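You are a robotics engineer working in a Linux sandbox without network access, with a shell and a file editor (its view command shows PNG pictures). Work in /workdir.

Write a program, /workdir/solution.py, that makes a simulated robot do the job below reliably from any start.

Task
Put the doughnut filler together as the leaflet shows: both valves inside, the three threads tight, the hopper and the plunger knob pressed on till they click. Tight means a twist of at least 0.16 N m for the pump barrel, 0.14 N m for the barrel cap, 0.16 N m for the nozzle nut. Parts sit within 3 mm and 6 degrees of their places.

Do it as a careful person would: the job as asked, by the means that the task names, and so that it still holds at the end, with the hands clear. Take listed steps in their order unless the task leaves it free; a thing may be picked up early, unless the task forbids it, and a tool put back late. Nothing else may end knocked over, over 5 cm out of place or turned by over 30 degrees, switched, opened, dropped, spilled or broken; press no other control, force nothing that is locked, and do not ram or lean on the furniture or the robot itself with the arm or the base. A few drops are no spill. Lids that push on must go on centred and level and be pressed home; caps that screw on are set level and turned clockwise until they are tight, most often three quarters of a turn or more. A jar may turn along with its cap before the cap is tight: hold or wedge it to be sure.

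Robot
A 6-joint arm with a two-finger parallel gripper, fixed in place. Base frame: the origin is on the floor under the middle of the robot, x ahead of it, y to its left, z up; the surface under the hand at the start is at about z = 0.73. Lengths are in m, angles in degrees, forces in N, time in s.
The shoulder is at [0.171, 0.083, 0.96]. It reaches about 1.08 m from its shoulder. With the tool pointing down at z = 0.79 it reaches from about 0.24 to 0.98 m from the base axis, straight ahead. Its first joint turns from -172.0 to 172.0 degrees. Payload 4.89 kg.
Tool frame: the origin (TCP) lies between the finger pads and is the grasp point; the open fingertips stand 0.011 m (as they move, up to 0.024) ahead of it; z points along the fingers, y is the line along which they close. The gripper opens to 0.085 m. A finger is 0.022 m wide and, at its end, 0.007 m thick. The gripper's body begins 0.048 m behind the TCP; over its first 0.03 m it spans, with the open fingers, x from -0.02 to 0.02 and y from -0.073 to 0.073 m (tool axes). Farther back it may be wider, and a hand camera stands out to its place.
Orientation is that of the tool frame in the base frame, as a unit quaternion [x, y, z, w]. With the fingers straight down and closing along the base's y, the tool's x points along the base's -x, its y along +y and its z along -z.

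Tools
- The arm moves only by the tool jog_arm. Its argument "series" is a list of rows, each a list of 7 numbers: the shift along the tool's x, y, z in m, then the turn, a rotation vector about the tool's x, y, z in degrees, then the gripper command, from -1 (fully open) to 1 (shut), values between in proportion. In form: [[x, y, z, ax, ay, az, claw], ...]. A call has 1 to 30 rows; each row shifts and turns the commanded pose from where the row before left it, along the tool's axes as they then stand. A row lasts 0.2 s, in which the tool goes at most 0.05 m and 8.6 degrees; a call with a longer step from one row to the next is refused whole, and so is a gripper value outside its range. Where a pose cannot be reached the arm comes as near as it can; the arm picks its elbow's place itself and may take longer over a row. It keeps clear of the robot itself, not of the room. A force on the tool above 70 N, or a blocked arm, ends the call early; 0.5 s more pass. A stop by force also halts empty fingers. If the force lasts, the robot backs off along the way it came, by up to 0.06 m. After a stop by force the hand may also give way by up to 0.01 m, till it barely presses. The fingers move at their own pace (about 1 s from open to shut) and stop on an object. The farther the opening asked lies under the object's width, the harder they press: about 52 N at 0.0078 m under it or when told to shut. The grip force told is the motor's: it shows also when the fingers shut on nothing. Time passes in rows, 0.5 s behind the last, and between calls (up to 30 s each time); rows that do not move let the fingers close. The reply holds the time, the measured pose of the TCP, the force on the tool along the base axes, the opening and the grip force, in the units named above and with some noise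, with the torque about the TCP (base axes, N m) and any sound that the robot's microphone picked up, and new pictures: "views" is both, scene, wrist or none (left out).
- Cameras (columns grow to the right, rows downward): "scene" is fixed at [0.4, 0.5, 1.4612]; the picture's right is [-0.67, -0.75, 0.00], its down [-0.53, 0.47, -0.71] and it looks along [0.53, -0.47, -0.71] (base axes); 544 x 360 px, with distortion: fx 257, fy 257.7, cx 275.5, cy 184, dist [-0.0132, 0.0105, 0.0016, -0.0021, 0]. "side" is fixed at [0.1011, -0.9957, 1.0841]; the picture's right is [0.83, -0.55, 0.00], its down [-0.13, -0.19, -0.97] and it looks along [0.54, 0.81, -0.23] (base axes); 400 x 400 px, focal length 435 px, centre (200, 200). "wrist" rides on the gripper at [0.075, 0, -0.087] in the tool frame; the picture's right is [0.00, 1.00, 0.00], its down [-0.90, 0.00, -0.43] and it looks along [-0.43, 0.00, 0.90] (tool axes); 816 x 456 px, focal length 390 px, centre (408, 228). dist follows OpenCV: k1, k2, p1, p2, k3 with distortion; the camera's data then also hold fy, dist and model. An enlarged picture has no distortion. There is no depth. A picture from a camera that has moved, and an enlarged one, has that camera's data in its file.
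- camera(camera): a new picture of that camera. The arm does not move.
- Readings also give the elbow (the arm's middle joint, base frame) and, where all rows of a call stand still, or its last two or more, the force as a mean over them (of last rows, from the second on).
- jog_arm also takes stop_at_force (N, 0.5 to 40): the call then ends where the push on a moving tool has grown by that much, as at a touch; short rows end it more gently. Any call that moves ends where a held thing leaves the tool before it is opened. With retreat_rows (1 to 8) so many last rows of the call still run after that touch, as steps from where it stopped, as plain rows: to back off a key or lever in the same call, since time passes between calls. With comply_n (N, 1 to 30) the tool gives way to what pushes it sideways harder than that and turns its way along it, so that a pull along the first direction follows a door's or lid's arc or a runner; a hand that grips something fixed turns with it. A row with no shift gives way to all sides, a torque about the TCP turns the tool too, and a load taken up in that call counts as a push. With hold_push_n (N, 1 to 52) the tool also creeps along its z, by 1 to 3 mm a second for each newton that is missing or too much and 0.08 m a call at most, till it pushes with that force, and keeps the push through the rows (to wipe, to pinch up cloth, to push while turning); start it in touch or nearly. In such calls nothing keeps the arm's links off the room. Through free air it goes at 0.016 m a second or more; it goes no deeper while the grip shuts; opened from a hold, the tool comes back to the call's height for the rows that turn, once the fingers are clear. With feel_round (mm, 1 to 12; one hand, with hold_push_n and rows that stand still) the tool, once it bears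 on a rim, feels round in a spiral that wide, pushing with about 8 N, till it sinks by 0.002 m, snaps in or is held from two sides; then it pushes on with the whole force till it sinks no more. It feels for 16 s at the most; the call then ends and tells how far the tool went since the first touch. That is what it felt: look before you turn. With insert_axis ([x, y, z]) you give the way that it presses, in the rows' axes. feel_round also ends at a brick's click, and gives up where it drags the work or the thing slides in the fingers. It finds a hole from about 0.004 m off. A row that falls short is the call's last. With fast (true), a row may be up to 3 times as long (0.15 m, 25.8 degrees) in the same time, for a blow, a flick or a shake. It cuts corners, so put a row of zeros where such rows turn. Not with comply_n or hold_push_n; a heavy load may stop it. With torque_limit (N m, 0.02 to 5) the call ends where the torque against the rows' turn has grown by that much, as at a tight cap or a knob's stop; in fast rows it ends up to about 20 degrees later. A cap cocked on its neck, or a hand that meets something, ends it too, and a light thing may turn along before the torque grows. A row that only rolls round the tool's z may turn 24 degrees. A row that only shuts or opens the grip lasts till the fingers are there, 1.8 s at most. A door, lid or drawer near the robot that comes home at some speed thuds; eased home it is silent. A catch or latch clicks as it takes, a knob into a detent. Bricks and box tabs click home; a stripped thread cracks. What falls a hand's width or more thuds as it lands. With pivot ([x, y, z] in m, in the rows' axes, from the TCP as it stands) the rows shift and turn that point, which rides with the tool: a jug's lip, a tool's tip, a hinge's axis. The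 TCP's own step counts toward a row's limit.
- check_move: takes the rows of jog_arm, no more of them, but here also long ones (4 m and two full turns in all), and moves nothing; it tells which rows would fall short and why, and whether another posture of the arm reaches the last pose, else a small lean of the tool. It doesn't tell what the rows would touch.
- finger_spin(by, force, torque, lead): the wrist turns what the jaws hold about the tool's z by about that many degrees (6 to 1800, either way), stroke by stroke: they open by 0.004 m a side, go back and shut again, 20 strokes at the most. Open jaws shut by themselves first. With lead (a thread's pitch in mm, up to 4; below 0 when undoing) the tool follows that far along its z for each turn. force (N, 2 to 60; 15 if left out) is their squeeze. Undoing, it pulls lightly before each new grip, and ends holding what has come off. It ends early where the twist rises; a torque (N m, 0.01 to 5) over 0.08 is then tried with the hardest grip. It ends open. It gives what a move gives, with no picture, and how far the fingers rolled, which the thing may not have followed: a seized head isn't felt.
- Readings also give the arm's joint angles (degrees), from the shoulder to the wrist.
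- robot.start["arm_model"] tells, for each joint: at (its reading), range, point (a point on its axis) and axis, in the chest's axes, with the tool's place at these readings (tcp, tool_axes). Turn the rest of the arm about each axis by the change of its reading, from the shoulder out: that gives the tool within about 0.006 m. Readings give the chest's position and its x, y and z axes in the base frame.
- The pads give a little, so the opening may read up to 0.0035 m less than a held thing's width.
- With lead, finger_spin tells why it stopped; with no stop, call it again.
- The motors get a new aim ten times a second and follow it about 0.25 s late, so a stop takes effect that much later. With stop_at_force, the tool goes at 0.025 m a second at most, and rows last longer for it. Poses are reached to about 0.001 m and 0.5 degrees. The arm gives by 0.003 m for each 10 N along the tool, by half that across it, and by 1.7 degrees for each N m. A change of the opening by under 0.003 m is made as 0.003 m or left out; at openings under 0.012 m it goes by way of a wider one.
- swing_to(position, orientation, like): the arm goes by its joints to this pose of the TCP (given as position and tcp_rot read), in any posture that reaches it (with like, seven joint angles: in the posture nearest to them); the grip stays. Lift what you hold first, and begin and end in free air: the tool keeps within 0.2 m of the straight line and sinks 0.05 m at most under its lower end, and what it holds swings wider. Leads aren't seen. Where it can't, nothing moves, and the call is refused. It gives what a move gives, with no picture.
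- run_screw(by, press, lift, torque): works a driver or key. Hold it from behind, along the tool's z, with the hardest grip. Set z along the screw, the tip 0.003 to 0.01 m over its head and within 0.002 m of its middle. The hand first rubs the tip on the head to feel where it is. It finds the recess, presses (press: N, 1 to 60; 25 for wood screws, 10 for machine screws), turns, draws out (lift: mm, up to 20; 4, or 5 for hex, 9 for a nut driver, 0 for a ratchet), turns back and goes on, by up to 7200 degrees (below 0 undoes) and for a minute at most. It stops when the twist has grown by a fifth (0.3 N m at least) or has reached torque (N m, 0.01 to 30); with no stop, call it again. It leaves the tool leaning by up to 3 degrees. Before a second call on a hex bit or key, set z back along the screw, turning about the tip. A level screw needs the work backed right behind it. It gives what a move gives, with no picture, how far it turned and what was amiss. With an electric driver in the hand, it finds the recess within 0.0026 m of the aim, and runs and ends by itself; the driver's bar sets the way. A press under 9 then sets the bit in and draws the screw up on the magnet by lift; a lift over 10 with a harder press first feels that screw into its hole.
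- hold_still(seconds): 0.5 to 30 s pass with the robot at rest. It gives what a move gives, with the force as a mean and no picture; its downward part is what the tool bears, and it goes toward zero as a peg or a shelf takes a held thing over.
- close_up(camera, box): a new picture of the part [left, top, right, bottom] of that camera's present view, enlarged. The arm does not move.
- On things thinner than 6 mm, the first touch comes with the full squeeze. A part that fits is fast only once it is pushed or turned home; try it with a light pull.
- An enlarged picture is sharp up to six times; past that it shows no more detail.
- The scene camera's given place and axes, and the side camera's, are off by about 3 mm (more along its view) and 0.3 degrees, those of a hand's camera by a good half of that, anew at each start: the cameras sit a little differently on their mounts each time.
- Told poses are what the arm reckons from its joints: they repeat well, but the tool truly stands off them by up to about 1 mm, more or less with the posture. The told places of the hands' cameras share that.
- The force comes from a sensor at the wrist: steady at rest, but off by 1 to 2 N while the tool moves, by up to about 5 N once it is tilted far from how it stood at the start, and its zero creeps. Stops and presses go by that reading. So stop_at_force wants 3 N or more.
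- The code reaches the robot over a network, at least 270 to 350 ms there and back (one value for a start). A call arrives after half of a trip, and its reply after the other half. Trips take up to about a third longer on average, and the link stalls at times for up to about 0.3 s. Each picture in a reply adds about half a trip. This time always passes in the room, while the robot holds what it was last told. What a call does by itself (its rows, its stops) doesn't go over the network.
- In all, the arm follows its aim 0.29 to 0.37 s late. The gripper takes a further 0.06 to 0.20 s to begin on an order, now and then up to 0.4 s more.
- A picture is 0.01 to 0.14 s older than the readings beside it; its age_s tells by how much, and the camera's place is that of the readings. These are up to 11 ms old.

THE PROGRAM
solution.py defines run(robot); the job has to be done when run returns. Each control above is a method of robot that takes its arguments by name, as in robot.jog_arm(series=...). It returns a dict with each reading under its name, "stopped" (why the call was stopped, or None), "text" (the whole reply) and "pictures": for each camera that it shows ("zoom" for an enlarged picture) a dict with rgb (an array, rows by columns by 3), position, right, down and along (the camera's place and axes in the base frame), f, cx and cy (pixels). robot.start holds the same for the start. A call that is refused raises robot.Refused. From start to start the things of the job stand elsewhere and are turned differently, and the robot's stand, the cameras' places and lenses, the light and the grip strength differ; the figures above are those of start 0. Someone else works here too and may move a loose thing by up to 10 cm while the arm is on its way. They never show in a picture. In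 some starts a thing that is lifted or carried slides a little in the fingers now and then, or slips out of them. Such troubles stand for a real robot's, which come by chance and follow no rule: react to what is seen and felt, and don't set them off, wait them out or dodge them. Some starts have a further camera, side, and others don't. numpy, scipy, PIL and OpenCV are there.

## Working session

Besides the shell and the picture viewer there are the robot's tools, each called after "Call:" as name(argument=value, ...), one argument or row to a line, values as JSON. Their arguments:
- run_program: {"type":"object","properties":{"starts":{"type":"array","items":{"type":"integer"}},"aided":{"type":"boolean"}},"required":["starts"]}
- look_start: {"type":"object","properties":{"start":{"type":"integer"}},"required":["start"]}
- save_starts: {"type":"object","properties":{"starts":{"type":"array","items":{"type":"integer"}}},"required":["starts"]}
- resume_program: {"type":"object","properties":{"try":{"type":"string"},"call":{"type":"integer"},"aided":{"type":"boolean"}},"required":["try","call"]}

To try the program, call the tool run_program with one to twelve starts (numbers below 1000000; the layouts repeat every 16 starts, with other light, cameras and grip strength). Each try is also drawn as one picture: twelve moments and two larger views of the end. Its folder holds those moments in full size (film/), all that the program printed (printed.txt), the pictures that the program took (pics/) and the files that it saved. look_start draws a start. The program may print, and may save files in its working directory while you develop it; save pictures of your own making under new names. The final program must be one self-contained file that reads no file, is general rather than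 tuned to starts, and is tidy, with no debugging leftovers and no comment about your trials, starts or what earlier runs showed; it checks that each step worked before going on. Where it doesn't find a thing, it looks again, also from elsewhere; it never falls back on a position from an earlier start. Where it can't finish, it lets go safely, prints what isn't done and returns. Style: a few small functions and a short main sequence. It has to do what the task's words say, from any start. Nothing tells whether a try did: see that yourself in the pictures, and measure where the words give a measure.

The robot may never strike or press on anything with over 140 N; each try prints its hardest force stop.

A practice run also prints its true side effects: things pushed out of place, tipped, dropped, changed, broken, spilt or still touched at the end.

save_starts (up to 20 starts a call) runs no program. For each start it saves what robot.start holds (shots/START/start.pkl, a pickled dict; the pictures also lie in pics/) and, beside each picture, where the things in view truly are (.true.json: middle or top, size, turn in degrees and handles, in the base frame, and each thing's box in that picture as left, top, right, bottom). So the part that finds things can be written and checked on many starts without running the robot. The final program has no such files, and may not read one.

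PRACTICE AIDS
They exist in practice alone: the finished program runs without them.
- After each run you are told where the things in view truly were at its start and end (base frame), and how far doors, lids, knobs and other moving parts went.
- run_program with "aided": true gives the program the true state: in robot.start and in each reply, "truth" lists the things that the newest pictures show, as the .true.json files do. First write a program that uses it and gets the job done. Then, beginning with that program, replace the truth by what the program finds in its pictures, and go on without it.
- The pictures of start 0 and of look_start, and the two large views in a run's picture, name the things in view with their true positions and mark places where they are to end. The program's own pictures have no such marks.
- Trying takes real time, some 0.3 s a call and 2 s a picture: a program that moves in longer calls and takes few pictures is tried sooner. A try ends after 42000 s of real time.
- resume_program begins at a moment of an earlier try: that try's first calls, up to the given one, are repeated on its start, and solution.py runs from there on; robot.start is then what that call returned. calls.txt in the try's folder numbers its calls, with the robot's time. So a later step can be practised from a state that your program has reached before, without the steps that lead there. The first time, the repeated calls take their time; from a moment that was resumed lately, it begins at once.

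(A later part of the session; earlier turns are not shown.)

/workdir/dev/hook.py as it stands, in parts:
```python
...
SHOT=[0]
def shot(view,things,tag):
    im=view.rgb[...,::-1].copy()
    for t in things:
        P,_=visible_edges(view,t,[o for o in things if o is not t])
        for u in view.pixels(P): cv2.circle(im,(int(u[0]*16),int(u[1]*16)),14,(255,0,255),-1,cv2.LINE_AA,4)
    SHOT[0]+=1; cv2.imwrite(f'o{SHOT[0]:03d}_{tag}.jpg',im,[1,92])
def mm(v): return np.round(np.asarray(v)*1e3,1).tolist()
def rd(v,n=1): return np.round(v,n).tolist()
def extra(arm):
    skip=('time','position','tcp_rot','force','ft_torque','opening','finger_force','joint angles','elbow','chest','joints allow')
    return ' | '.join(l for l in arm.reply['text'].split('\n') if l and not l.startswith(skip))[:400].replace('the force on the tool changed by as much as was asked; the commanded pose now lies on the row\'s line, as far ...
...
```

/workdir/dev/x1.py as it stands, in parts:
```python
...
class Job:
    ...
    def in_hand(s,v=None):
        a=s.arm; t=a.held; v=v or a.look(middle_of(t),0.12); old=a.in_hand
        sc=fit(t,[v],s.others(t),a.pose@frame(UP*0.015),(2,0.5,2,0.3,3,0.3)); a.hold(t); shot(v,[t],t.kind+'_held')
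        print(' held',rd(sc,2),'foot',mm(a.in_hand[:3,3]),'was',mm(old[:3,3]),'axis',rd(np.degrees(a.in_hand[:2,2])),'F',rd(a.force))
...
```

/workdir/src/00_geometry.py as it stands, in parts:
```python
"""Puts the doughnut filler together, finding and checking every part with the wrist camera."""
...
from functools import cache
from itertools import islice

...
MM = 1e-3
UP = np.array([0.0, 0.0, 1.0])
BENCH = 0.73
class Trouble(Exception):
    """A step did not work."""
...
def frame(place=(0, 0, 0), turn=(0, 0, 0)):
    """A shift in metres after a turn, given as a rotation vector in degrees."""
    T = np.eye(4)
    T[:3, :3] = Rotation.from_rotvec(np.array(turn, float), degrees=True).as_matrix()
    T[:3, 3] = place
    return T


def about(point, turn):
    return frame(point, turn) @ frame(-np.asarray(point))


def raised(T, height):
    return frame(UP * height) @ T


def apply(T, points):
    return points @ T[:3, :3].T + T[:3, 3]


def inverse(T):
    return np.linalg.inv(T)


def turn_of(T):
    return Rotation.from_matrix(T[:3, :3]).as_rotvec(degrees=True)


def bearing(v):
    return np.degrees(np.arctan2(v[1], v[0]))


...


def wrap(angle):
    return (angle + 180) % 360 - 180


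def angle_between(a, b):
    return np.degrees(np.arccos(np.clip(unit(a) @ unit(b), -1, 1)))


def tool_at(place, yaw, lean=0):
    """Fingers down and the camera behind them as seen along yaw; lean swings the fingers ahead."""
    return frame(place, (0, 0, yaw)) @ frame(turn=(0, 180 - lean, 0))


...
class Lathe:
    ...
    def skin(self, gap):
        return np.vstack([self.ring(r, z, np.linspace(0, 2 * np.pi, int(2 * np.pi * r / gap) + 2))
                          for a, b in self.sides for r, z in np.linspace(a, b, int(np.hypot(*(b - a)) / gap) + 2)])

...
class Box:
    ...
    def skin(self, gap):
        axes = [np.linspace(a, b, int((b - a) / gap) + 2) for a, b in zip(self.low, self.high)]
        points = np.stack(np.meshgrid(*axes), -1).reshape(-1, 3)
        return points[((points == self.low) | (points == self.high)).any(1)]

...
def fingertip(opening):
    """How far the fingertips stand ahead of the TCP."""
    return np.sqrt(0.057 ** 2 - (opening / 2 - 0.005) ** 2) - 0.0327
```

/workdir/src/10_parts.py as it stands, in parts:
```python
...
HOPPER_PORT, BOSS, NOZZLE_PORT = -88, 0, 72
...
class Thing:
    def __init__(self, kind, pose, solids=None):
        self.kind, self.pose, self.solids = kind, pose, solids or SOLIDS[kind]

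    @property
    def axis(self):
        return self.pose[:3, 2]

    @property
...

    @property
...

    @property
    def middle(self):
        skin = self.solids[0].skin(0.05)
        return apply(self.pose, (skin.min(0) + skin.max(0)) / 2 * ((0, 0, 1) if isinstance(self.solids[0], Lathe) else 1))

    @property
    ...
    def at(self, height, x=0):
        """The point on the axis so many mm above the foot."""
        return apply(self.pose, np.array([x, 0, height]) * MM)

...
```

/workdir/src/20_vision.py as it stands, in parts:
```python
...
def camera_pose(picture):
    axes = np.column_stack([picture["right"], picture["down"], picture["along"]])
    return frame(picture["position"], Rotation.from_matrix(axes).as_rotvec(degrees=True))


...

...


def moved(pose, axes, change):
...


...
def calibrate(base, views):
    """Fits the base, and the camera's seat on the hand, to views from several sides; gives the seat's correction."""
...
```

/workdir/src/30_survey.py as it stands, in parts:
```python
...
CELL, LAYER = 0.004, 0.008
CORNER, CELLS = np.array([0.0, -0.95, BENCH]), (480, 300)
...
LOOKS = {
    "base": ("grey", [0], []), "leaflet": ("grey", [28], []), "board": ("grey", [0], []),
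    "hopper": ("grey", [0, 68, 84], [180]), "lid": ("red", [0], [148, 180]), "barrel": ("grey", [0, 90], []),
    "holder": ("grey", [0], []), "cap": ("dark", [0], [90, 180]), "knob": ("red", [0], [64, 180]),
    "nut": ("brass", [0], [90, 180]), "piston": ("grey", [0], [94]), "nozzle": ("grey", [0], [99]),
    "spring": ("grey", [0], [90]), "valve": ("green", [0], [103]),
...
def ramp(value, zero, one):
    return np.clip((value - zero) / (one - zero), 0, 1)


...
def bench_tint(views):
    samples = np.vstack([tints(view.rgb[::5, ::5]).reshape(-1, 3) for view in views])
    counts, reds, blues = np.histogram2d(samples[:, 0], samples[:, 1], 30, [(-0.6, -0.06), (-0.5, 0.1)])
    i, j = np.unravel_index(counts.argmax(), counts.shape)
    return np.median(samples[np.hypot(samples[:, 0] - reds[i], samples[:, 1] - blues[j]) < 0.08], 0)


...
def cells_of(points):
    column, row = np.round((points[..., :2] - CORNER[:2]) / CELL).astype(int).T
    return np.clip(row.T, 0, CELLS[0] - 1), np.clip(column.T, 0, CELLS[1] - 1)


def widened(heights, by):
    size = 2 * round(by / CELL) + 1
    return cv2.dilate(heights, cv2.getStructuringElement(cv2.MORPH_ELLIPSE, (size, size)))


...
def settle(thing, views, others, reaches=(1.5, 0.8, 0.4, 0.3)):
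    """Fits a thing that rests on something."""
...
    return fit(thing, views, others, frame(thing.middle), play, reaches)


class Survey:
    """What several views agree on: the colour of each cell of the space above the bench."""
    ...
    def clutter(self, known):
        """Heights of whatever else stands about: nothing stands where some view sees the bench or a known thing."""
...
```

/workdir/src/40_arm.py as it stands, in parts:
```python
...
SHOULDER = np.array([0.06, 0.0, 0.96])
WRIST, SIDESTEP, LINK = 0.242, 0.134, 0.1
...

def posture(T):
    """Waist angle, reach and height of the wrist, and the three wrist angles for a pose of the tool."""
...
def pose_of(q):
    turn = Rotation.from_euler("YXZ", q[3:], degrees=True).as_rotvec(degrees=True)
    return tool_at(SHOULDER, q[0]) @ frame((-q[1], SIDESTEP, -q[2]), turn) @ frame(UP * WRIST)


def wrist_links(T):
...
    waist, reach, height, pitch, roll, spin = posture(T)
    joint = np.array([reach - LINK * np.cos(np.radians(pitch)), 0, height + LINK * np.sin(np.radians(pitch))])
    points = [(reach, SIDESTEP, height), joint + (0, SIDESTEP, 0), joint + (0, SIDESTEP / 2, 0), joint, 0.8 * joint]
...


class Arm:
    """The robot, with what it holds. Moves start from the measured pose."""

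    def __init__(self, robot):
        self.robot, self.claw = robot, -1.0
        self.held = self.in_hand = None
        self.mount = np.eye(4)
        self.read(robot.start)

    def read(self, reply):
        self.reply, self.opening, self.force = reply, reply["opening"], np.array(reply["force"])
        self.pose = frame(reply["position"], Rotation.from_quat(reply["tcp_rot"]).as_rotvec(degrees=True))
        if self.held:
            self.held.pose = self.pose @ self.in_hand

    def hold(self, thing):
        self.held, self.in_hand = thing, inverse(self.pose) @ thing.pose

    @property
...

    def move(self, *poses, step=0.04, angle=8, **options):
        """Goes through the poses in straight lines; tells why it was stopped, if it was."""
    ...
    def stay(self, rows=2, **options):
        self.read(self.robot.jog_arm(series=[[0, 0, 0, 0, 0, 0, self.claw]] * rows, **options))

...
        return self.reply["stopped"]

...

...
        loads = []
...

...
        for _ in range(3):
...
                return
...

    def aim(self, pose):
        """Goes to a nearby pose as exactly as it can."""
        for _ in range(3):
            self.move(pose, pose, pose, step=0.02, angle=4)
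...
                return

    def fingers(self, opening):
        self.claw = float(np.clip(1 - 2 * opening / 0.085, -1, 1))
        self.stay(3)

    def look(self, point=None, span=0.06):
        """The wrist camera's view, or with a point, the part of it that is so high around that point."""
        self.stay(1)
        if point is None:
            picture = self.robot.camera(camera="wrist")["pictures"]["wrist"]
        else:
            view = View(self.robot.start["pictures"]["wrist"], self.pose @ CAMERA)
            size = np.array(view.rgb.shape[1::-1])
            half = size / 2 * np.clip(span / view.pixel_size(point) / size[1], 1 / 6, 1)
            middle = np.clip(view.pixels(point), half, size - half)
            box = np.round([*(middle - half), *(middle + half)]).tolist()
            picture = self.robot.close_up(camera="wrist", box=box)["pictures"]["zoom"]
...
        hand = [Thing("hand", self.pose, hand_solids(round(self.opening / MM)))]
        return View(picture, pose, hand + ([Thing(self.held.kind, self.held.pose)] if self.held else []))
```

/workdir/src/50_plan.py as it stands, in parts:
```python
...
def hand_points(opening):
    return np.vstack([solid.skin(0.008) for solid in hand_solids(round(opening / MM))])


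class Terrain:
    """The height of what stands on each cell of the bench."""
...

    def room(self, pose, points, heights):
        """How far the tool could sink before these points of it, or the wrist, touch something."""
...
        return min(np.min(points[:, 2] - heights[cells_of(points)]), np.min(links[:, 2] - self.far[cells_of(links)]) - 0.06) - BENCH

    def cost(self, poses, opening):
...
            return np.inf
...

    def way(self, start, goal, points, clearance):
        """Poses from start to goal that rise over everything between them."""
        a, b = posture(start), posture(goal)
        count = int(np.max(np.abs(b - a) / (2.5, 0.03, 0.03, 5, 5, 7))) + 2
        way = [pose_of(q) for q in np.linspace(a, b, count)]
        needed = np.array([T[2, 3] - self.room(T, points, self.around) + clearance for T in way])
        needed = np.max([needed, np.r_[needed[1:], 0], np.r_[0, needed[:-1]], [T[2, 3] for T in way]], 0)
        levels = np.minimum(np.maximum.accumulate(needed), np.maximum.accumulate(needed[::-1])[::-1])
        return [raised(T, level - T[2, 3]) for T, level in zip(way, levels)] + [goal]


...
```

View /workdir/tmp/a.png

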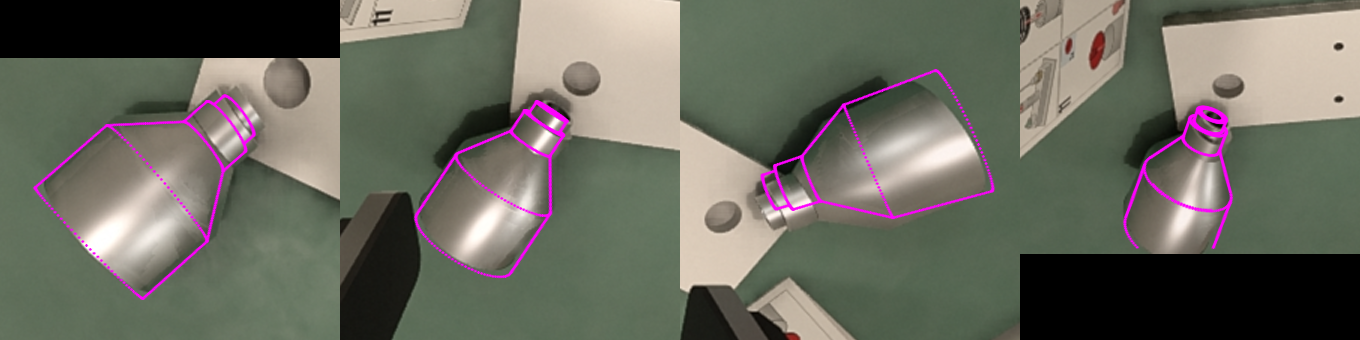

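```bash
cd /workdir
python3 - <<'E'
s=open('src/00_geometry.py').read()
s=s.replace("from functools import cache\n","from collections import namedtuple\nfrom functools import cache\n")
s=s.replace('''def wrap(angle):''','''def distance(a, b):
    return np.linalg.norm(a - b)


def wrap(angle):''')
open('src/00_geometry.py','w').write(s)

s=open('src/10_parts.py').read()
s=s.replace('''    @property
    def middle(self):''','''    @property
    def upright(self):
        return self.axis[2] > 0.97

    @property
    def top(self):
        return self.skin(0.01)[:, 2].max()

    @property
    def middle(self):''')
open('src/10_parts.py','w').write(s)

s=open('src/30_survey.py').read()
s=s.replace('''    upright = abs(thing.axis[2]) > 0.99
    play = (5, 5, 2, 0.3, 0.3, 5) if upright else (5, 5, 2, 4, 4, 8)
''','''    play = (5, 5, 0.02, 0.02, 0.02, 5) if abs(thing.axis[2]) > 0.9999 else (5, 5, 0.5, 3, 3, 8)
''')
open('src/30_survey.py','w').write(s)

s=open('src/40_arm.py').read()
s=s.replace("WRIST, SIDESTEP, LINK = 0.242, 0.134, 0.1\nGIVE = 0.3 * MM","WRIST, SIDESTEP, LINK = 0.242, 0.134, 0.1\nGIVE = np.array([0.15, 0.15, 0.3]) * MM")
a=s.index("def wrist_links"); b=s.index("class Arm")
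s=s[:a]+'''def wrist_links(T):
    """Points along the middle of the wrist and the forearm's end, and how hard the pose is to reach (1: not at all)."""
    waist, reach, height, pitch, roll, spin = posture(T)
    joint = np.array([reach - LINK * np.cos(np.radians(pitch)), 0, height + LINK * np.sin(np.radians(pitch))])
    points = [(reach, SIDESTEP, height), joint + (0, SIDESTEP, 0), joint + (0, SIDESTEP / 2, 0), joint, 0.8 * joint]
    span = np.linalg.norm(joint)
    strain = max(ramp(span, 0.74, 0.805), ramp(span, 0.25, 0.17), ramp(reach, 0.22, 0.14), abs(spin / 172) ** 3, abs(roll / 70) ** 3)
    return apply(frame(SHOULDER, (0, 0, waist)), np.array(points)), strain


'''+s[b:]
s=s.replace('''    def hold(self, thing):
        self.held, self.in_hand = thing, inverse(self.pose) @ thing.pose
''','''    def hold(self, thing):
        self.held, self.in_hand = thing, inverse(self.pose) @ thing.pose

    @property
    def gripping(self):
        return self.reply["finger_force"] > 8 and self.opening > 1.2 * MM
''')
s=s.replace('''    def aim(self, pose):''','''    def turn(self, point, degrees, rate, lead=0.0, **options):
        """Turns clockwise about the upright line through the point, sinking by lead for each turn."""
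        rows = max(1, round(abs(degrees) / rate))
        down = -self.pose[2, :3] * degrees / rows
        row = [*(down * lead / 360).tolist(), *down.tolist(), self.claw]
        self.read(self.robot.jog_arm(series=[row] * rows, pivot=apply(inverse(self.pose), point).tolist(), **options))
        return self.reply["stopped"]

    def push(self, force, **options):
        """Pushes straight down with this force."""
        self.stay(12, hold_push_n=force, insert_axis=(-self.pose[2, :3]).tolist(), **options)

    def load(self, point, readings=1):
        """The force on the resting tool, and the torque about the point."""
        loads = []
        for _ in range(readings):
            self.stay(2)
            loads.append([*self.force, *(self.reply["ft_torque"] + np.cross(self.pose[:3, 3] - point, self.force))])
        return np.mean(loads, 0)

    def relax(self, zero):
        """Gives way to the force on the tool, of which zero is the reading in free air."""
        for _ in range(3):
            force = self.load(self.pose[:3, 3])[:3] - zero[:3]
            if np.linalg.norm(force) < 2:
                return
            self.move(frame(force * GIVE) @ self.pose)

    def aim(self, pose):''')
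s=s.replace("if np.linalg.norm(self.pose[:3, 3] - pose[:3, 3]) < 0.35 * MM:","if distance(self.pose[:3, 3], pose[:3, 3]) < 0.35 * MM:")
open('src/40_arm.py','w').write(s)

s=open('src/50_plan.py').read()
a=s.index("    def room(")
s=s[:a]+'''    def room(self, pose, points, heights):
        """How far the tool could sink before these points of it, or the wrist, touch something."""
        points, links = apply(pose, points), wrist_links(pose)[0]
        return min(np.min(points[:, 2] - heights[cells_of(points)]), np.min(links[:, 2] - self.far[cells_of(links)]) - 0.06) - BENCH

    def cost(self, poses, opening):
        """Infinite if the hand can't be at one of the poses, and the lower the more room and ease it has."""
        points, strain = hand_points(opening), max(wrist_links(pose)[1] for pose in poses)
        if strain >= 1 or any(self.room(pose, points, self.near) < 0 for pose in poses):
            return np.inf
        return 2 * strain + max(0, *(-self.room(pose, points, self.around) for pose in poses)) / 0.01

    def way(self, start, goal, points, clearance):
        """Poses from start to goal that rise over everything between them."""
        a, b = posture(start), posture(goal)
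        count = int(np.max(np.abs(b - a) / (2.5, 0.03, 0.03, 5, 5, 7))) + 2
        way = [pose_of(q) for q in np.linspace(a, b, count)]
        needed = np.array([T[2, 3] - self.room(T, points, self.around) + clearance for T in way])
        needed = np.max([needed, np.r_[needed[1:], 0], np.r_[0, needed[:-1]], [T[2, 3] for T in way]], 0)
        levels = np.minimum(np.maximum.accumulate(needed), np.maximum.accumulate(needed[::-1])[::-1])
        return [raised(T, level - T[2, 3]) for T, level in zip(way, levels)] + [goal]


def cheapest(options, what):
    """The option that costs least, from (cost, option) pairs."""
    cost, option = min(options, key=lambda pair: pair[0], default=(np.inf, None))
    if cost == np.inf:
        raise Trouble(f"there is no room to {what}")
    return option
'''
open('src/50_plan.py','w').write(s)
E
cat > src/55_scout.py <<'E'


# ---------------------------------------------------------------- getting about and keeping track of things

SURE, SEEN = 0.36, 0.28


def lookouts():
    """Poses high over the bench from which the camera sees all of it from several sides."""
    for radius, turn, bearings in ((0.42, 0, range(-56, 57, 28)), (0.6, -90, range(62, -39, -20)), (0.79, 90, range(-52, 39, 15))):
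        for b in bearings:
            yield tool_at(apply(frame((SHOULDER[0], 0, 1.1), (0, 0, b)), np.array([radius, 0, 0])), b + turn)


class Bench:
    """What stands on the bench, and the arm that looks at it and moves over it."""

    def __init__(self, robot):
        self.arm, self.things, self.mounted = Arm(robot), [], []
        self.clutter = np.zeros(CELLS, np.float32)
        self.base = self.tint = self.surface = None

    def others(self, *things):
        return [thing for thing in self.things if thing not in things]

    def terrain(self, *without):
        return Terrain(self.others(self.arm.held, *without), self.clutter)

    def travel(self, goal, clearance=0.04):
        arm, points = self.arm, hand_points(self.arm.opening)
        if arm.held:
            points = np.vstack([points, apply(inverse(arm.pose), arm.held.skin(0.008))])
        stopped = arm.move(*self.terrain().way(arm.pose, goal, points, clearance))
        if stopped:
            raise Trouble(stopped)

    def view_from(self, pose, point=None, span=None):
        self.travel(pose)
        return self.arm.look(point, span)

    def views_around(self, point, height, sides, span=None):
        """Views of a point from about these sides, and from at least this height over it."""
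        self.arm.fingers(0.085)
        terrain, hand, views = self.terrain(), hand_points(0.085), []
        for side in sides:
            options = []
            for turn, lean in ((turn, lean) for turn in range(-60, 61, 15) for lean in (-15, 0, 15, 30)):
                pose = tool_at(point, bearing(point - SHOULDER) - 12 + side + turn, lean) @ frame((-0.02, 0, -height))
                rise = max(0, 0.03 - terrain.room(pose, hand, terrain.around))
                pose = raised(pose, rise)
                options.append((terrain.cost([pose], 0.085) + abs(turn) / 40 + abs(lean) / 30 + rise / 0.04, pose))
            views.append(self.view_from(cheapest(options, "look"), point if span else None, span))
        return views

    def inspect(self, thing):
        return self.views_around(thing.middle, thing.size / 2 + 0.05, (-65, 65), thing.size + 0.09)

    def take_stock(self, kinds):
        """Surveys the bench, sets the camera right on the base and finds a thing of each kind."""
        views = [self.view_from(pose) for pose in lookouts()]
        self.tint = bench_tint(views)
        survey = Survey(views, self.tint)
        self.base = survey.find("base", [], [0])[1]
        if self.base is None:
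            raise Trouble("the base is not to be seen")
        self.things, self.clutter = [self.base], survey.clutter([self.base])
        self.arm.mount = calibrate(self.base, self.views_around(self.base.at(40, -8), 0.13, (-120, 0, 120)))
        for view in views:
            view.pose = moved_in(view.hand[0].pose, self.arm.mount) @ view.pose
        survey, doubtful = Survey(views, self.tint), []
        for kind in kinds:
            score, thing = survey.find(kind, self.things, LOOKS[kind][1])
            if score > SURE:
                self.things.append(thing)
            else:
                doubtful.append(kind)
        self.clutter, self.surface = survey.clutter(self.things), survey.bare
        for kind in doubtful:
            thing = self.seek(kind, survey, self.things)
            self.things += [thing] if thing else []
        self.clutter = survey.clutter(self.things)

    def seek(self, kind, survey, known):
        """Finds a thing in a survey and makes sure of it from close by."""
        usual, unusual = LOOKS[kind][1:]
        known = list(known)
        for tilts in (usual, usual + unusual, usual + unusual):
            score, thing = survey.find(kind, known, tilts)
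            if thing is None or kind in ("leaflet", "board") or score < SEEN and tilts is usual and unusual:
                if score > SEEN:
                    return thing
                continue
            views = self.views_around(thing.middle, 0.16, (-110, 0, 110))
            score, better = Survey(views, self.tint).find(kind, self.others(*self.others(*known)), tilts)
            if score > SURE:
                return better
            known.append(thing)

    def find_again(self, thing):
        """Looks for a thing round its last place, and then all over the bench."""
        known, place = self.others(thing), thing.middle * (1, 1, 0) + BENCH * UP
        for views in (lambda: self.views_around(place, 0.26, (-130, -45, 45, 130)),
                      lambda: [self.view_from(pose) for pose in lookouts()]):
            found = self.seek(thing.kind, Survey(views(), self.tint), known)
            if found:
                thing.pose = found.pose
                return
        raise Trouble(f"the {thing.kind} is not to be found")

    def follow_base(self, views, point):
        """Fits the base to the views, and takes along what is mounted on it."""
        before = self.base.pose
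        score = fit(self.base, views, self.others(self.base), frame(point), (4, 4, 0.02, 0.02, 0.02, 3), (5, 3, 1.5, 0.8, 0.4))
        for thing in self.mounted:
            thing.pose = self.base.pose @ inverse(before) @ thing.pose
        return score

    def free_spot(self, near, thing):
        """A place on the bench with room around it."""
        free = (self.terrain(thing).near == 0) & (widened(self.surface, 0.03) > 0.9)
        room = cv2.distanceTransform(np.uint8(free), cv2.DIST_L2, 3) * CELL
        spots = CORNER + np.dstack([*np.indices(CELLS)[::-1], np.zeros(CELLS)]) * CELL
        reach = np.linalg.norm((spots - SHOULDER)[..., :2], axis=2)
        worth = 6 * np.minimum(room, 0.085) - np.linalg.norm(spots - near, axis=2) - 5 * np.abs(reach - np.clip(reach, 0.42, 0.76))
        return spots.reshape(-1, 3)[worth.argmax()]
E
cat > src/57_hands.py <<'E'


# ---------------------------------------------------------------- taking, carrying and fitting parts

# The fingers' middle line crosses the part's axis at height, or passes it at side, and ends inset beyond (mm).
Grip = namedtuple("Grip", "height width leans side inset", defaults=((0, 10, 20), 0, 7))
GRIPS = {"valve": Grip(30, 12), "nozzle": Grip(54, 7.6), "nut": Grip(13, 41.8, (-30,)), "barrel": Grip(64, 38),
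         "piston": Grip(104, 9.8), "cap": Grip(11, 48), "spring": Grip(22, 17.2), "knob": Grip(24, 39.4),
         "hopper": Grip(127, 4, (20, 35, 45), 43.6, 12), "lid": Grip(28, 25.2)}
LYING_GRIPS = {"nozzle": Grip(15, 24.4), "barrel": Grip(52, 38, inset=10), "piston": Grip(55, 9.8), "spring": Grip(17, 17.2)}
SWEEP, PITCH, TWIST = 120, 2 * MM, 0.3


def grips(part):
    """Ways to take a part: the tool's pose, the width between the pads and the tool's lean from the part's axis."""
    grip, poses = GRIPS[part.kind], [part.pose]
    if not part.upright and part.kind != "hopper":
        grip = LYING_GRIPS.get(part.kind, grip)._replace(leans=(40, 50, -55))
        poses += [part.pose @ about(UP * part.size / 2, (180, 0, 0))] * (part.kind == "barrel")
    tip = fingertip(grip.width * MM)
    for pose, lean, side in ((pose, lean, side) for pose in poses for lean in grip.leans for side in {grip.side, -grip.side}):
        for spin in range(0, 360, 10) if part.upright else [bearing(-lean * pose[2, :2])]:
            tool = pose @ tool_at(UP * grip.height * MM, spin, lean) @ frame((0, side * MM, grip.inset * MM - tip))
            lowest = apply(tool, np.array([(-0.011, 0, tip), (0.011, 0, tip)]))[:, 2].min()
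            yield raised(tool, max(0, BENCH + 3 * MM - lowest)), grip.width * MM, lean, pose


def swept(pose, point, sweep):
    return [about(point, -UP * turn) @ pose for turn in range(0, sweep + 1, 20)]


class Fitter(Bench):
    def grasp(self, part, sweep=0):
        """Closes the fingers on a part, where they have room to turn it by sweep."""
        arm, terrain = self.arm, self.terrain(part, *self.on_axis(part.at(0)))
        rise = lambda tool: max(part.top + 0.035 - tool[2, 3], 0.04) / max(-tool[2, 2], 0.75)
        tool, width, _, part.pose = cheapest(
            ((terrain.cost([tool @ frame(-UP * rise(tool)), *swept(tool, part.at(0), sweep)], width + 0.02) + abs(lean) / 25,
              (tool, width, lean, pose)) for tool, width, lean, pose in grips(part)), f"take the {part.kind}")
        arm.fingers(0.085)
        before, view = part.pose, self.view_from(tool @ frame(-UP * rise(tool)), part.middle, part.size + 0.09)
        if settle(part, [view], self.others(part), (4, 2.5, 1.5, 0.8, 0.4, 0.3)) < SEEN:
            raise Trouble(f"the {part.kind} is not where it was")
        tool = part.pose @ inverse(before) @ tool
        arm.fingers(width + 0.02)
        arm.aim(tool @ frame(-UP * (rise(tool) - 0.01)))
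        self.zero = arm.load(part.at(0))
        if arm.move(tool, step=0.005, stop_at_force=5):
            raise Trouble(f"the fingers met something on the way to the {part.kind}")
        arm.fingers(width - 0.009)
        if not arm.gripping or abs(arm.opening - width) > 3.5 * MM:
            raise Trouble(f"the fingers missed the {part.kind}")
        arm.hold(part)
        self.fit_held(arm.look(part.middle, part.size + 0.07), pinned=part.kind != "hopper")

    def fit_held(self, view, pinned):
        """Fits the held part; pinned, it has only shifted sideways."""
        arm, part = self.arm, self.arm.held
        axes = frame(arm.pose[:3, 3], (0, 0, bearing(arm.pose[:3, 1]) - 90)) @ frame(-UP * 0.01)
        play, reaches = ((1, 1, 0.02, 0.02, 0.02, 0.02), (1.5, 0.8, 0.4, 0.3)) if pinned else ((2, 1, 3, 1, 5, 1), (5, 3, 1.5, 0.8, 0.4, 0.3))
        score = fit(part, [view], self.others(part), axes, play, reaches)
        arm.hold(part)
        return score

    def check_held(self, view):
        """Makes sure that the part is still in the fingers, and notes how it has slid."""
        arm, part, before = self.arm, self.arm.held, self.arm.held.pose
        if not arm.gripping:
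            raise Trouble(f"the {part.kind} slipped out")
        if self.fit_held(view, pinned=True) < SURE or distance(part.at(0), before[:3, 3]) > 0.6 * MM or part.kind == "hopper":
            part.pose = before
            if self.fit_held(view, pinned=False) < SEEN:
                raise Trouble(f"the {part.kind} has shifted in the fingers")

    def fetch(self, part):
        """Takes up a part so that it can be fitted; one that lies is stood up first."""
        while True:
            ready = part.upright or part.kind == "hopper"
            self.grasp(part)
            self.arm.move(raised(self.arm.pose, 0.03), step=0.01)
            self.check_held(self.arm.look(part.middle, part.size + 0.07))
            if ready:
                return
            self.set_down(self.free_spot(part.middle, part))
            if settle(part, self.inspect(part), self.others(part), (3, 1.5, 0.8, 0.4)) < SEEN:
                raise Trouble(f"the {part.kind} did not stay standing")

    def holding_at(self, point, yaw):
        """The tool's pose at which the held part stands upright with its foot at the point."""
        upright = Rotation.align_vectors([-UP], [self.arm.in_hand[:3, 2]])[0].as_rotvec(degrees=True)
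        turn = tool_at((0, 0, 0), yaw) @ frame(turn=upright)
        return frame(point - apply(turn, self.arm.in_hand[:3, 3])) @ turn

    def bring(self, seat, entry, sweep=0):
        """Brings the held part upright over the entry, turned so that the hand has room at the seat; gives the view and yaw."""
        arm, part, terrain = self.arm, self.arm.held, self.terrain(*self.on_axis(seat))
        poses = lambda yaw: [self.holding_at(entry + UP * 0.02, yaw), *swept(self.holding_at(seat + UP * 0.004, yaw), seat, sweep)]
        yaw = cheapest(((terrain.cost(poses(yaw), arm.opening + 0.014), yaw) for yaw in range(0, 360, 10)), f"set the {part.kind} down")
        self.travel(poses(yaw)[0], 0.018)
        view = arm.look((part.middle + entry) / 2, part.size + 0.09)
        self.check_held(view)
        return view, yaw

    def lower(self, seat, entry, yaw, force):
        """Lowers the held part till it bears; tells how far above the seat that is, in mm."""
        arm = self.arm
        arm.aim(self.holding_at(entry + UP * 0.004, yaw))
        self.zero = arm.load(seat)
        arm.move(raised(arm.pose, seat[2] - entry[2] - 0.014), step=0.002, stop_at_force=force)
        return (arm.held.at(0) - seat)[2] / MM

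    def set_down(self, spot):
        part = self.arm.held
        self.lower(spot, spot + UP * 0.004, self.bring(spot, spot)[1], 4)
        self.release()
        part.pose = frame(part.at(0) * (1, 1, 0) + UP * BENCH)

    def release(self):
        """Takes the load off, lets go and draws the fingers back."""
        arm, part = self.arm, self.arm.held
        arm.relax(self.zero)
        arm.fingers(arm.opening + 0.014)
        arm.held = None
        depth = part.top - arm.pose[2, 3] + 0.045
        arm.move(arm.pose @ frame(-UP * np.clip(depth, 0.03, 0.07)), step=0.015)

    def on_axis(self, point):
        return [thing for thing in self.mounted if distance(thing.at(0)[:2], point[:2]) < 0.01]

    def insert(self, step):
        """Lowers the held part on to its place."""
        arm, part = self.arm, self.arm.held
        place = lambda height: self.base.at(height, step.x)
        for attempt in range(3):
            view, yaw = self.bring(place(step.seat), place(step.entry), SWEEP + 20 if step.fix == "screw" else 0)
            self.follow_base([view], place(step.entry))
            mate = max(self.on_axis(place(0)), key=lambda thing: thing.top, default=None)
            entry = place(step.entry)
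            if mate and mate.kind != "valve":
                fit(mate, [view], self.others(mate), frame(entry), (1, 1, 0.02, 0.1, 0.1, 0.02))
                entry = mate.at((entry - mate.at(0))[2] / MM)
            seat = entry - UP * (step.entry - step.seat) * MM
            gap = self.lower(seat, entry, yaw, step.force)
            if gap > step.slack and attempt:
                arm.push(10, feel_round=3)
                gap = (part.at(0) - seat)[2] / MM
            if gap <= step.slack:
                return
            arm.move(raised(arm.pose, (step.entry - step.seat - gap + 12) * MM), step=0.01)
        raise Trouble(f"the {part.kind} does not go in")

    def screw(self, step):
        """Turns the held part clockwise, stroke by stroke, until it is tight."""
        arm, part, axis = self.arm, self.arm.held, self.arm.held.at(0)
        start, width = arm.pose, arm.opening
        for _ in range(16):
            for _ in range(SWEEP // 30):
                stopped = arm.turn(axis, 30, 3, PITCH, torque_limit=0.2)
                arm.relax(self.zero)
                if stopped:
                    break
            if stopped and self.tighten(axis, width):
                return
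            arm.fingers(width + 0.012)
            arm.held, start = None, raised(start, max(arm.pose[2, 3] - start[2, 3], -PITCH * SWEEP / 360))
            arm.turn(axis, turn_of(arm.pose @ inverse(start))[2], 8)
            arm.aim(start)
            self.regrip(part, axis, width)
        raise Trouble(f"the {part.kind} does not get tight")

    def regrip(self, part, axis, width):
        self.zero = self.arm.load(axis, 3)
        self.arm.fingers(width - 0.009)
        if not self.arm.gripping:
            raise Trouble(f"the fingers lost the {part.kind}")
        self.arm.hold(part)
        self.arm.relax(self.zero)

    def tighten(self, axis, width):
        """Turns on in small steps, feeling the twist; tells whether it got high enough."""
        arm = self.arm
        arm.fingers(width + 0.012)
        self.regrip(arm.held, axis, width)
        for _ in range(25):
            arm.turn(axis, 0.7, 1)
            if (arm.load(axis, 2) - self.zero)[5] > TWIST:
                return True
        return False

    def press(self, step):
        """Presses the part down, harder and harder, until it clicks."""
        arm, part = self.arm, self.arm.held
        if part.kind == "hopper":
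            self.release()
            rim = lambda yaw: tool_at(part.at(131) + UP * (fingertip(0.084) + 0.006), yaw)
            terrain = self.terrain(part)
            arm.fingers(0.084)
            goal = cheapest(((terrain.cost([rim(yaw)], 0.084), rim(yaw)) for yaw in range(0, 360, 10)), "press the hopper")
            self.travel(goal)
            arm.aim(goal)
            self.zero = arm.load(part.at(0))
            arm.move(raised(goal, -0.02), step=0.002, stop_at_force=5)
        for force in (25, 38, 52):
            arm.push(force)
            if "click" in arm.reply["text"]:
                break
        if not arm.held:
            arm.move(raised(arm.pose, 0.05), step=0.01)

    def check(self, part, step):
        """Looks at the part from two sides; tells how far above its seat it is (mm), or None if it isn't at its place."""
        part.pose = self.base.pose @ frame((step.x * MM, 0, step.seat * MM))
        views = self.inspect(part)
        self.follow_base(views, part.at(0))
        seat = part.pose = self.base.pose @ frame((step.x * MM, 0, step.seat * MM))
        score = fit(part, views, self.others(part), frame(part.middle), (1, 1, 3, 1.5, 1.5, 0.02), (3, 2, 1.2, 0.8, 0.4, 0.3))
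        if score > SEEN and distance(part.at(0)[:2], seat[:2, 3]) < 2.5 * MM and angle_between(part.axis, UP) < 4:
            return (part.at(0)[2] - seat[2, 3]) / MM
E
cat > src/59_main.py <<'E'


# ---------------------------------------------------------------- the job

# Heights of the part's foot over the bench (mm): where it meets its mate and where it ends. It is lowered with
# force (N), and may then still be slack (mm) above its seat, which fix takes up.
Step = namedtuple("Step", "kind x entry seat force slack fix")
STEPS = [
    Step("valve", HOPPER_PORT, 61, 41, 15, 2, None),
    Step("valve", NOZZLE_PORT, 55, 41, 15, 2, None),
    Step("nozzle", NOZZLE_PORT, 78, 55, 10, 2, None),
    Step("nut", NOZZLE_PORT, 139, 46, 8, 7, "screw"),
    Step("barrel", BOSS, 50, 40, 8, 7, "screw"),
    Step("piston", BOSS, 115, 50, 15, 2, None),
    Step("cap", BOSS, 165, 103, 8, 7, "screw"),
    Step("spring", BOSS, 165, 119, 4, 2, None),
    Step("knob", BOSS, 165, 153, 6, 10, "press"),
    Step("hopper", HOPPER_PORT, 61, 49, 8, 9.5, "press"),
    Step("lid", HOPPER_PORT, 180, 173.5, 12, 2, None),
]


def let_go(fitter):
    """Leaves whatever is in the fingers standing, and gets the hand clear."""
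    arm = fitter.arm
    if arm.held and arm.gripping:
        try:
            fitter.set_down(fitter.free_spot(arm.held.middle, arm.held))
            return
        except Trouble:
            pass
    arm.fingers(arm.opening + 0.02)
    arm.held = None
    arm.move(arm.pose @ frame(-UP * 0.05), step=0.015)


def mount(fitter, step):
    """Fits one part, finding it again and starting over when something goes wrong."""
    part = next((thing for thing in fitter.others(*fitter.mounted) if thing.kind == step.kind), None)
    if part is None:
        raise Trouble(f"no {step.kind} was found")
    for _ in range(6):
        try:
            fitter.fetch(part)
            fitter.insert(step)
            if step.fix:
                getattr(fitter, step.fix)(step)
            if fitter.arm.held:
                fitter.release()
            gap = fitter.check(part, step)
            fitter.mounted.append(part)
            return
        except Trouble as trouble:
            print(f"{step.kind}: {trouble}; trying again")
            let_go(fitter)
            fitter.find_again(part)
    raise Trouble(f"the {step.kind} could not be fitted")


def run(robot):
    fitter = Fitter(robot)
    try:
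        fitter.take_stock([*list(LOOKS)[1:], "valve"])
        for step in STEPS:
            mount(fitter, step)
    except (Trouble, robot.Refused) as trouble:
        let_go(fitter)
        print(f"Stopped: {trouble}. Not done:", ", ".join(step.kind for step in STEPS[len(fitter.mounted):]))
E
python3 - <<'E'
s=open('/workdir/src/20_vision.py').read()
s=s.replace('''def moved(pose, axes, change):
    return axes @ frame(change[:3], change[3:6]) @ inverse(axes) @ pose
''','''def moved_in(axes, motion):
    return axes @ motion @ inverse(axes)


def moved(pose, axes, change):
    return moved_in(axes, frame(change[:3], change[3:6])) @ pose
''')
open('/workdir/src/20_vision.py','w').write(s)
s=open('/workdir/src/40_arm.py').read()
s=s.replace("pose = self.pose @ self.mount @ inverse(self.pose) @ camera_pose(picture)","pose = moved_in(self.pose, self.mount) @ camera_pose(picture)")
open('/workdir/src/40_arm.py','w').write(s)
E
cat > dev/dbg.py <<'E'


# ================= dev logging (not part of the final program)
import builtins
LOG=open('log.txt','w') if __name__!='__main__' else None
def log(*a):
    print(*a,file=LOG,flush=True)
def after(cls,name,f):
    g=getattr(cls,name)
    def w(self,*a,**k):
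        try: r=g(self,*a,**k)
        except Trouble as e:
            log('  !!',name,e); raise
        f(self,r,*a,**k); return r
    setattr(cls,name,w)
def st(arm): return f"t{arm.reply['time']:.0f} z{mm(arm.pose[2,3]-BENCH)} F{rd(arm.force)} w{mm(arm.opening)}/{arm.reply['finger_force']:.0f}"
_fit=fit; QUIET=[0]; VIEWS=[]
def fit(thing,views,others,axes,play,reaches=(1.5,0.8,0.4,0.3)):
    p0,a0=thing.at(0),thing.axis; sc=_fit(thing,views,others,axes,play,reaches)
    if not QUIET[0]:
        who=sys._getframe(1).f_code.co_name; who=sys._getframe(2).f_code.co_name if who in('settle','follow_base') else who
        if thing.kind!='base' or sc<0.3 or distance(p0,thing.at(0))>0.001: shot(views[0],[thing],thing.kind+'_'+who)
        log(f'   fit#{SHOT[0]}',thing.kind,who,rd(sc,2),'moved',mm(thing.at(0)-p0),rd(angle_between(a0,thing.axis)),'tilt',rd(angle_between(UP,thing.axis)))
        if thing.kind in KEEP: VIEWS.append((thing.kind,who,thing.pose,[(v.rgb,v.lens,v.pose,v.hand[0].pose) for v in views])); pickle.dump(VIEWS,open('views.pkl','wb'))
    return sc
KEEP=()
import sys
_find=Survey.find
def find(self,kind,known,tilts):
    QUIET[0]=1; r=_find(self,kind,known,tilts); QUIET[0]=0
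    log('  find',kind,rd(r[0],2),r[1] and (mm(r[1].middle),rd(angle_between(UP,r[1].axis),0)),len(self.views)); return r
Survey.find=find
def rdlog(s,r,reply):
    e=extra(s)
    if reply.get('stopped') or any(w in reply['text'] for w in('sound','click','thud','crack','hear','short','felt','sank')): log('    ~',st(s),e.replace('mean force','mf')[:260])
after(Arm,'read',rdlog)
after(Fitter,'grasp',lambda s,r,p,*a:log(' grasp',p.kind,st(s.arm),'inhand',mm(s.arm.in_hand[:3,3]),'lean',rd(angle_between(-UP,s.arm.pose[:3,2]),0)))
after(Fitter,'lower',lambda s,r,*a:log(' lower gap',rd(r),st(s.arm)))
after(Fitter,'check',lambda s,r,p,step:log('CHECK',p.kind,r if r is None else rd(r),st(s.arm)))
after(Fitter,'tighten',lambda s,r,*a:log(' tighten',r))
after(Arm,'push',lambda s,r,f,**k:log(' push',f,k,st(s),extra(s)[:200]))
after(Bench,'take_stock',lambda s,r,k:log('STOCK mount',mm(apply(s.arm.mount,UP*0.04)-UP*0.04),rd(turn_of(s.arm.mount),2)))
for n in('insert','screw','fetch','find_again'): after(Fitter,n,lambda *a:None)
def turnlog(s,r,point,deg,rate,*a,**k):
    if deg>0:
        L=s.load(point,2)-FITTER[0].zero; log(f'    turn {deg:.1f} yaw {bearing(s.pose[:3,1]):.1f} z{mm(s.pose[2,3]-BENCH)} F{rd(L[:3])} T{rd(L[3:],2)}')
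after(Arm,'turn',turnlog)
FITTER=[]; after(Bench,'__init__',lambda s,r,robot:FITTER.append(s))
E
echo 'KEEP=("barrel","hopper","holder")' > dev/k1.py; ./mk.sh dev/hook.py dev/dbg.py dev/k1.py && wc -l solution.py
```

```text
1228 solution.py
```

Call:
run_program(
  starts=[2],
)

```text
start 2: the program ran to its end; ended at 6530 s after 3533 calls; force stops 0; side effects: none; picture: runs/016_start2/film.png
truly, at the start (base frame, m): filler base middle [0.579, -0.228, 0.76], turned -90.0 degrees; valve middle [0.392, 0.01, 0.748], turned 29.0 degrees; valve middle [0.349, -0.273, 0.748], turned -141.0 degrees; piston middle [0.603, -0.472, 0.791], turned -114.0 degrees; return spring middle [0.536, -0.427, 0.745], turned -17.0 degrees; filling nozzle middle [0.624, -0.549, 0.772], turned 135.0 degrees; hopper lid middle [0.417, 0.131, 0.747], turned -74.0 degrees; pump barrel middle [0.712, -0.604, 0.749], turned 18.0 degrees; barrel cap middle [0.452, -0.468, 0.738], turned 174.0 degrees; plunger knob middle [0.68, -0.344, 0.744], turned -8.0 degrees; nozzle nut middle [0.408, -0.337, 0.738], turned 144.0 degrees; hopper middle [0.648, -0.006, 0.802], turned -86.0 degrees; piston holder middle [0.603, -0.472, 0.741], turned -114.0 degrees
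truly, at the end (base frame, m): 
valve: the valve is not where it was; trying again
barrel: the barrel does not get tight; trying again
barrel: the barrel does not get tight; trying again
barrel: the barrel does not get tight; trying again
barrel: the barrel does not get tight; trying again
barrel: the barrel does not get tight; trying again
barrel: the barrel does not get tight; trying again
Stopped: the barrel could not be fitted. Not done: barrel, piston, cap, spring, knob, hopper, lid
```

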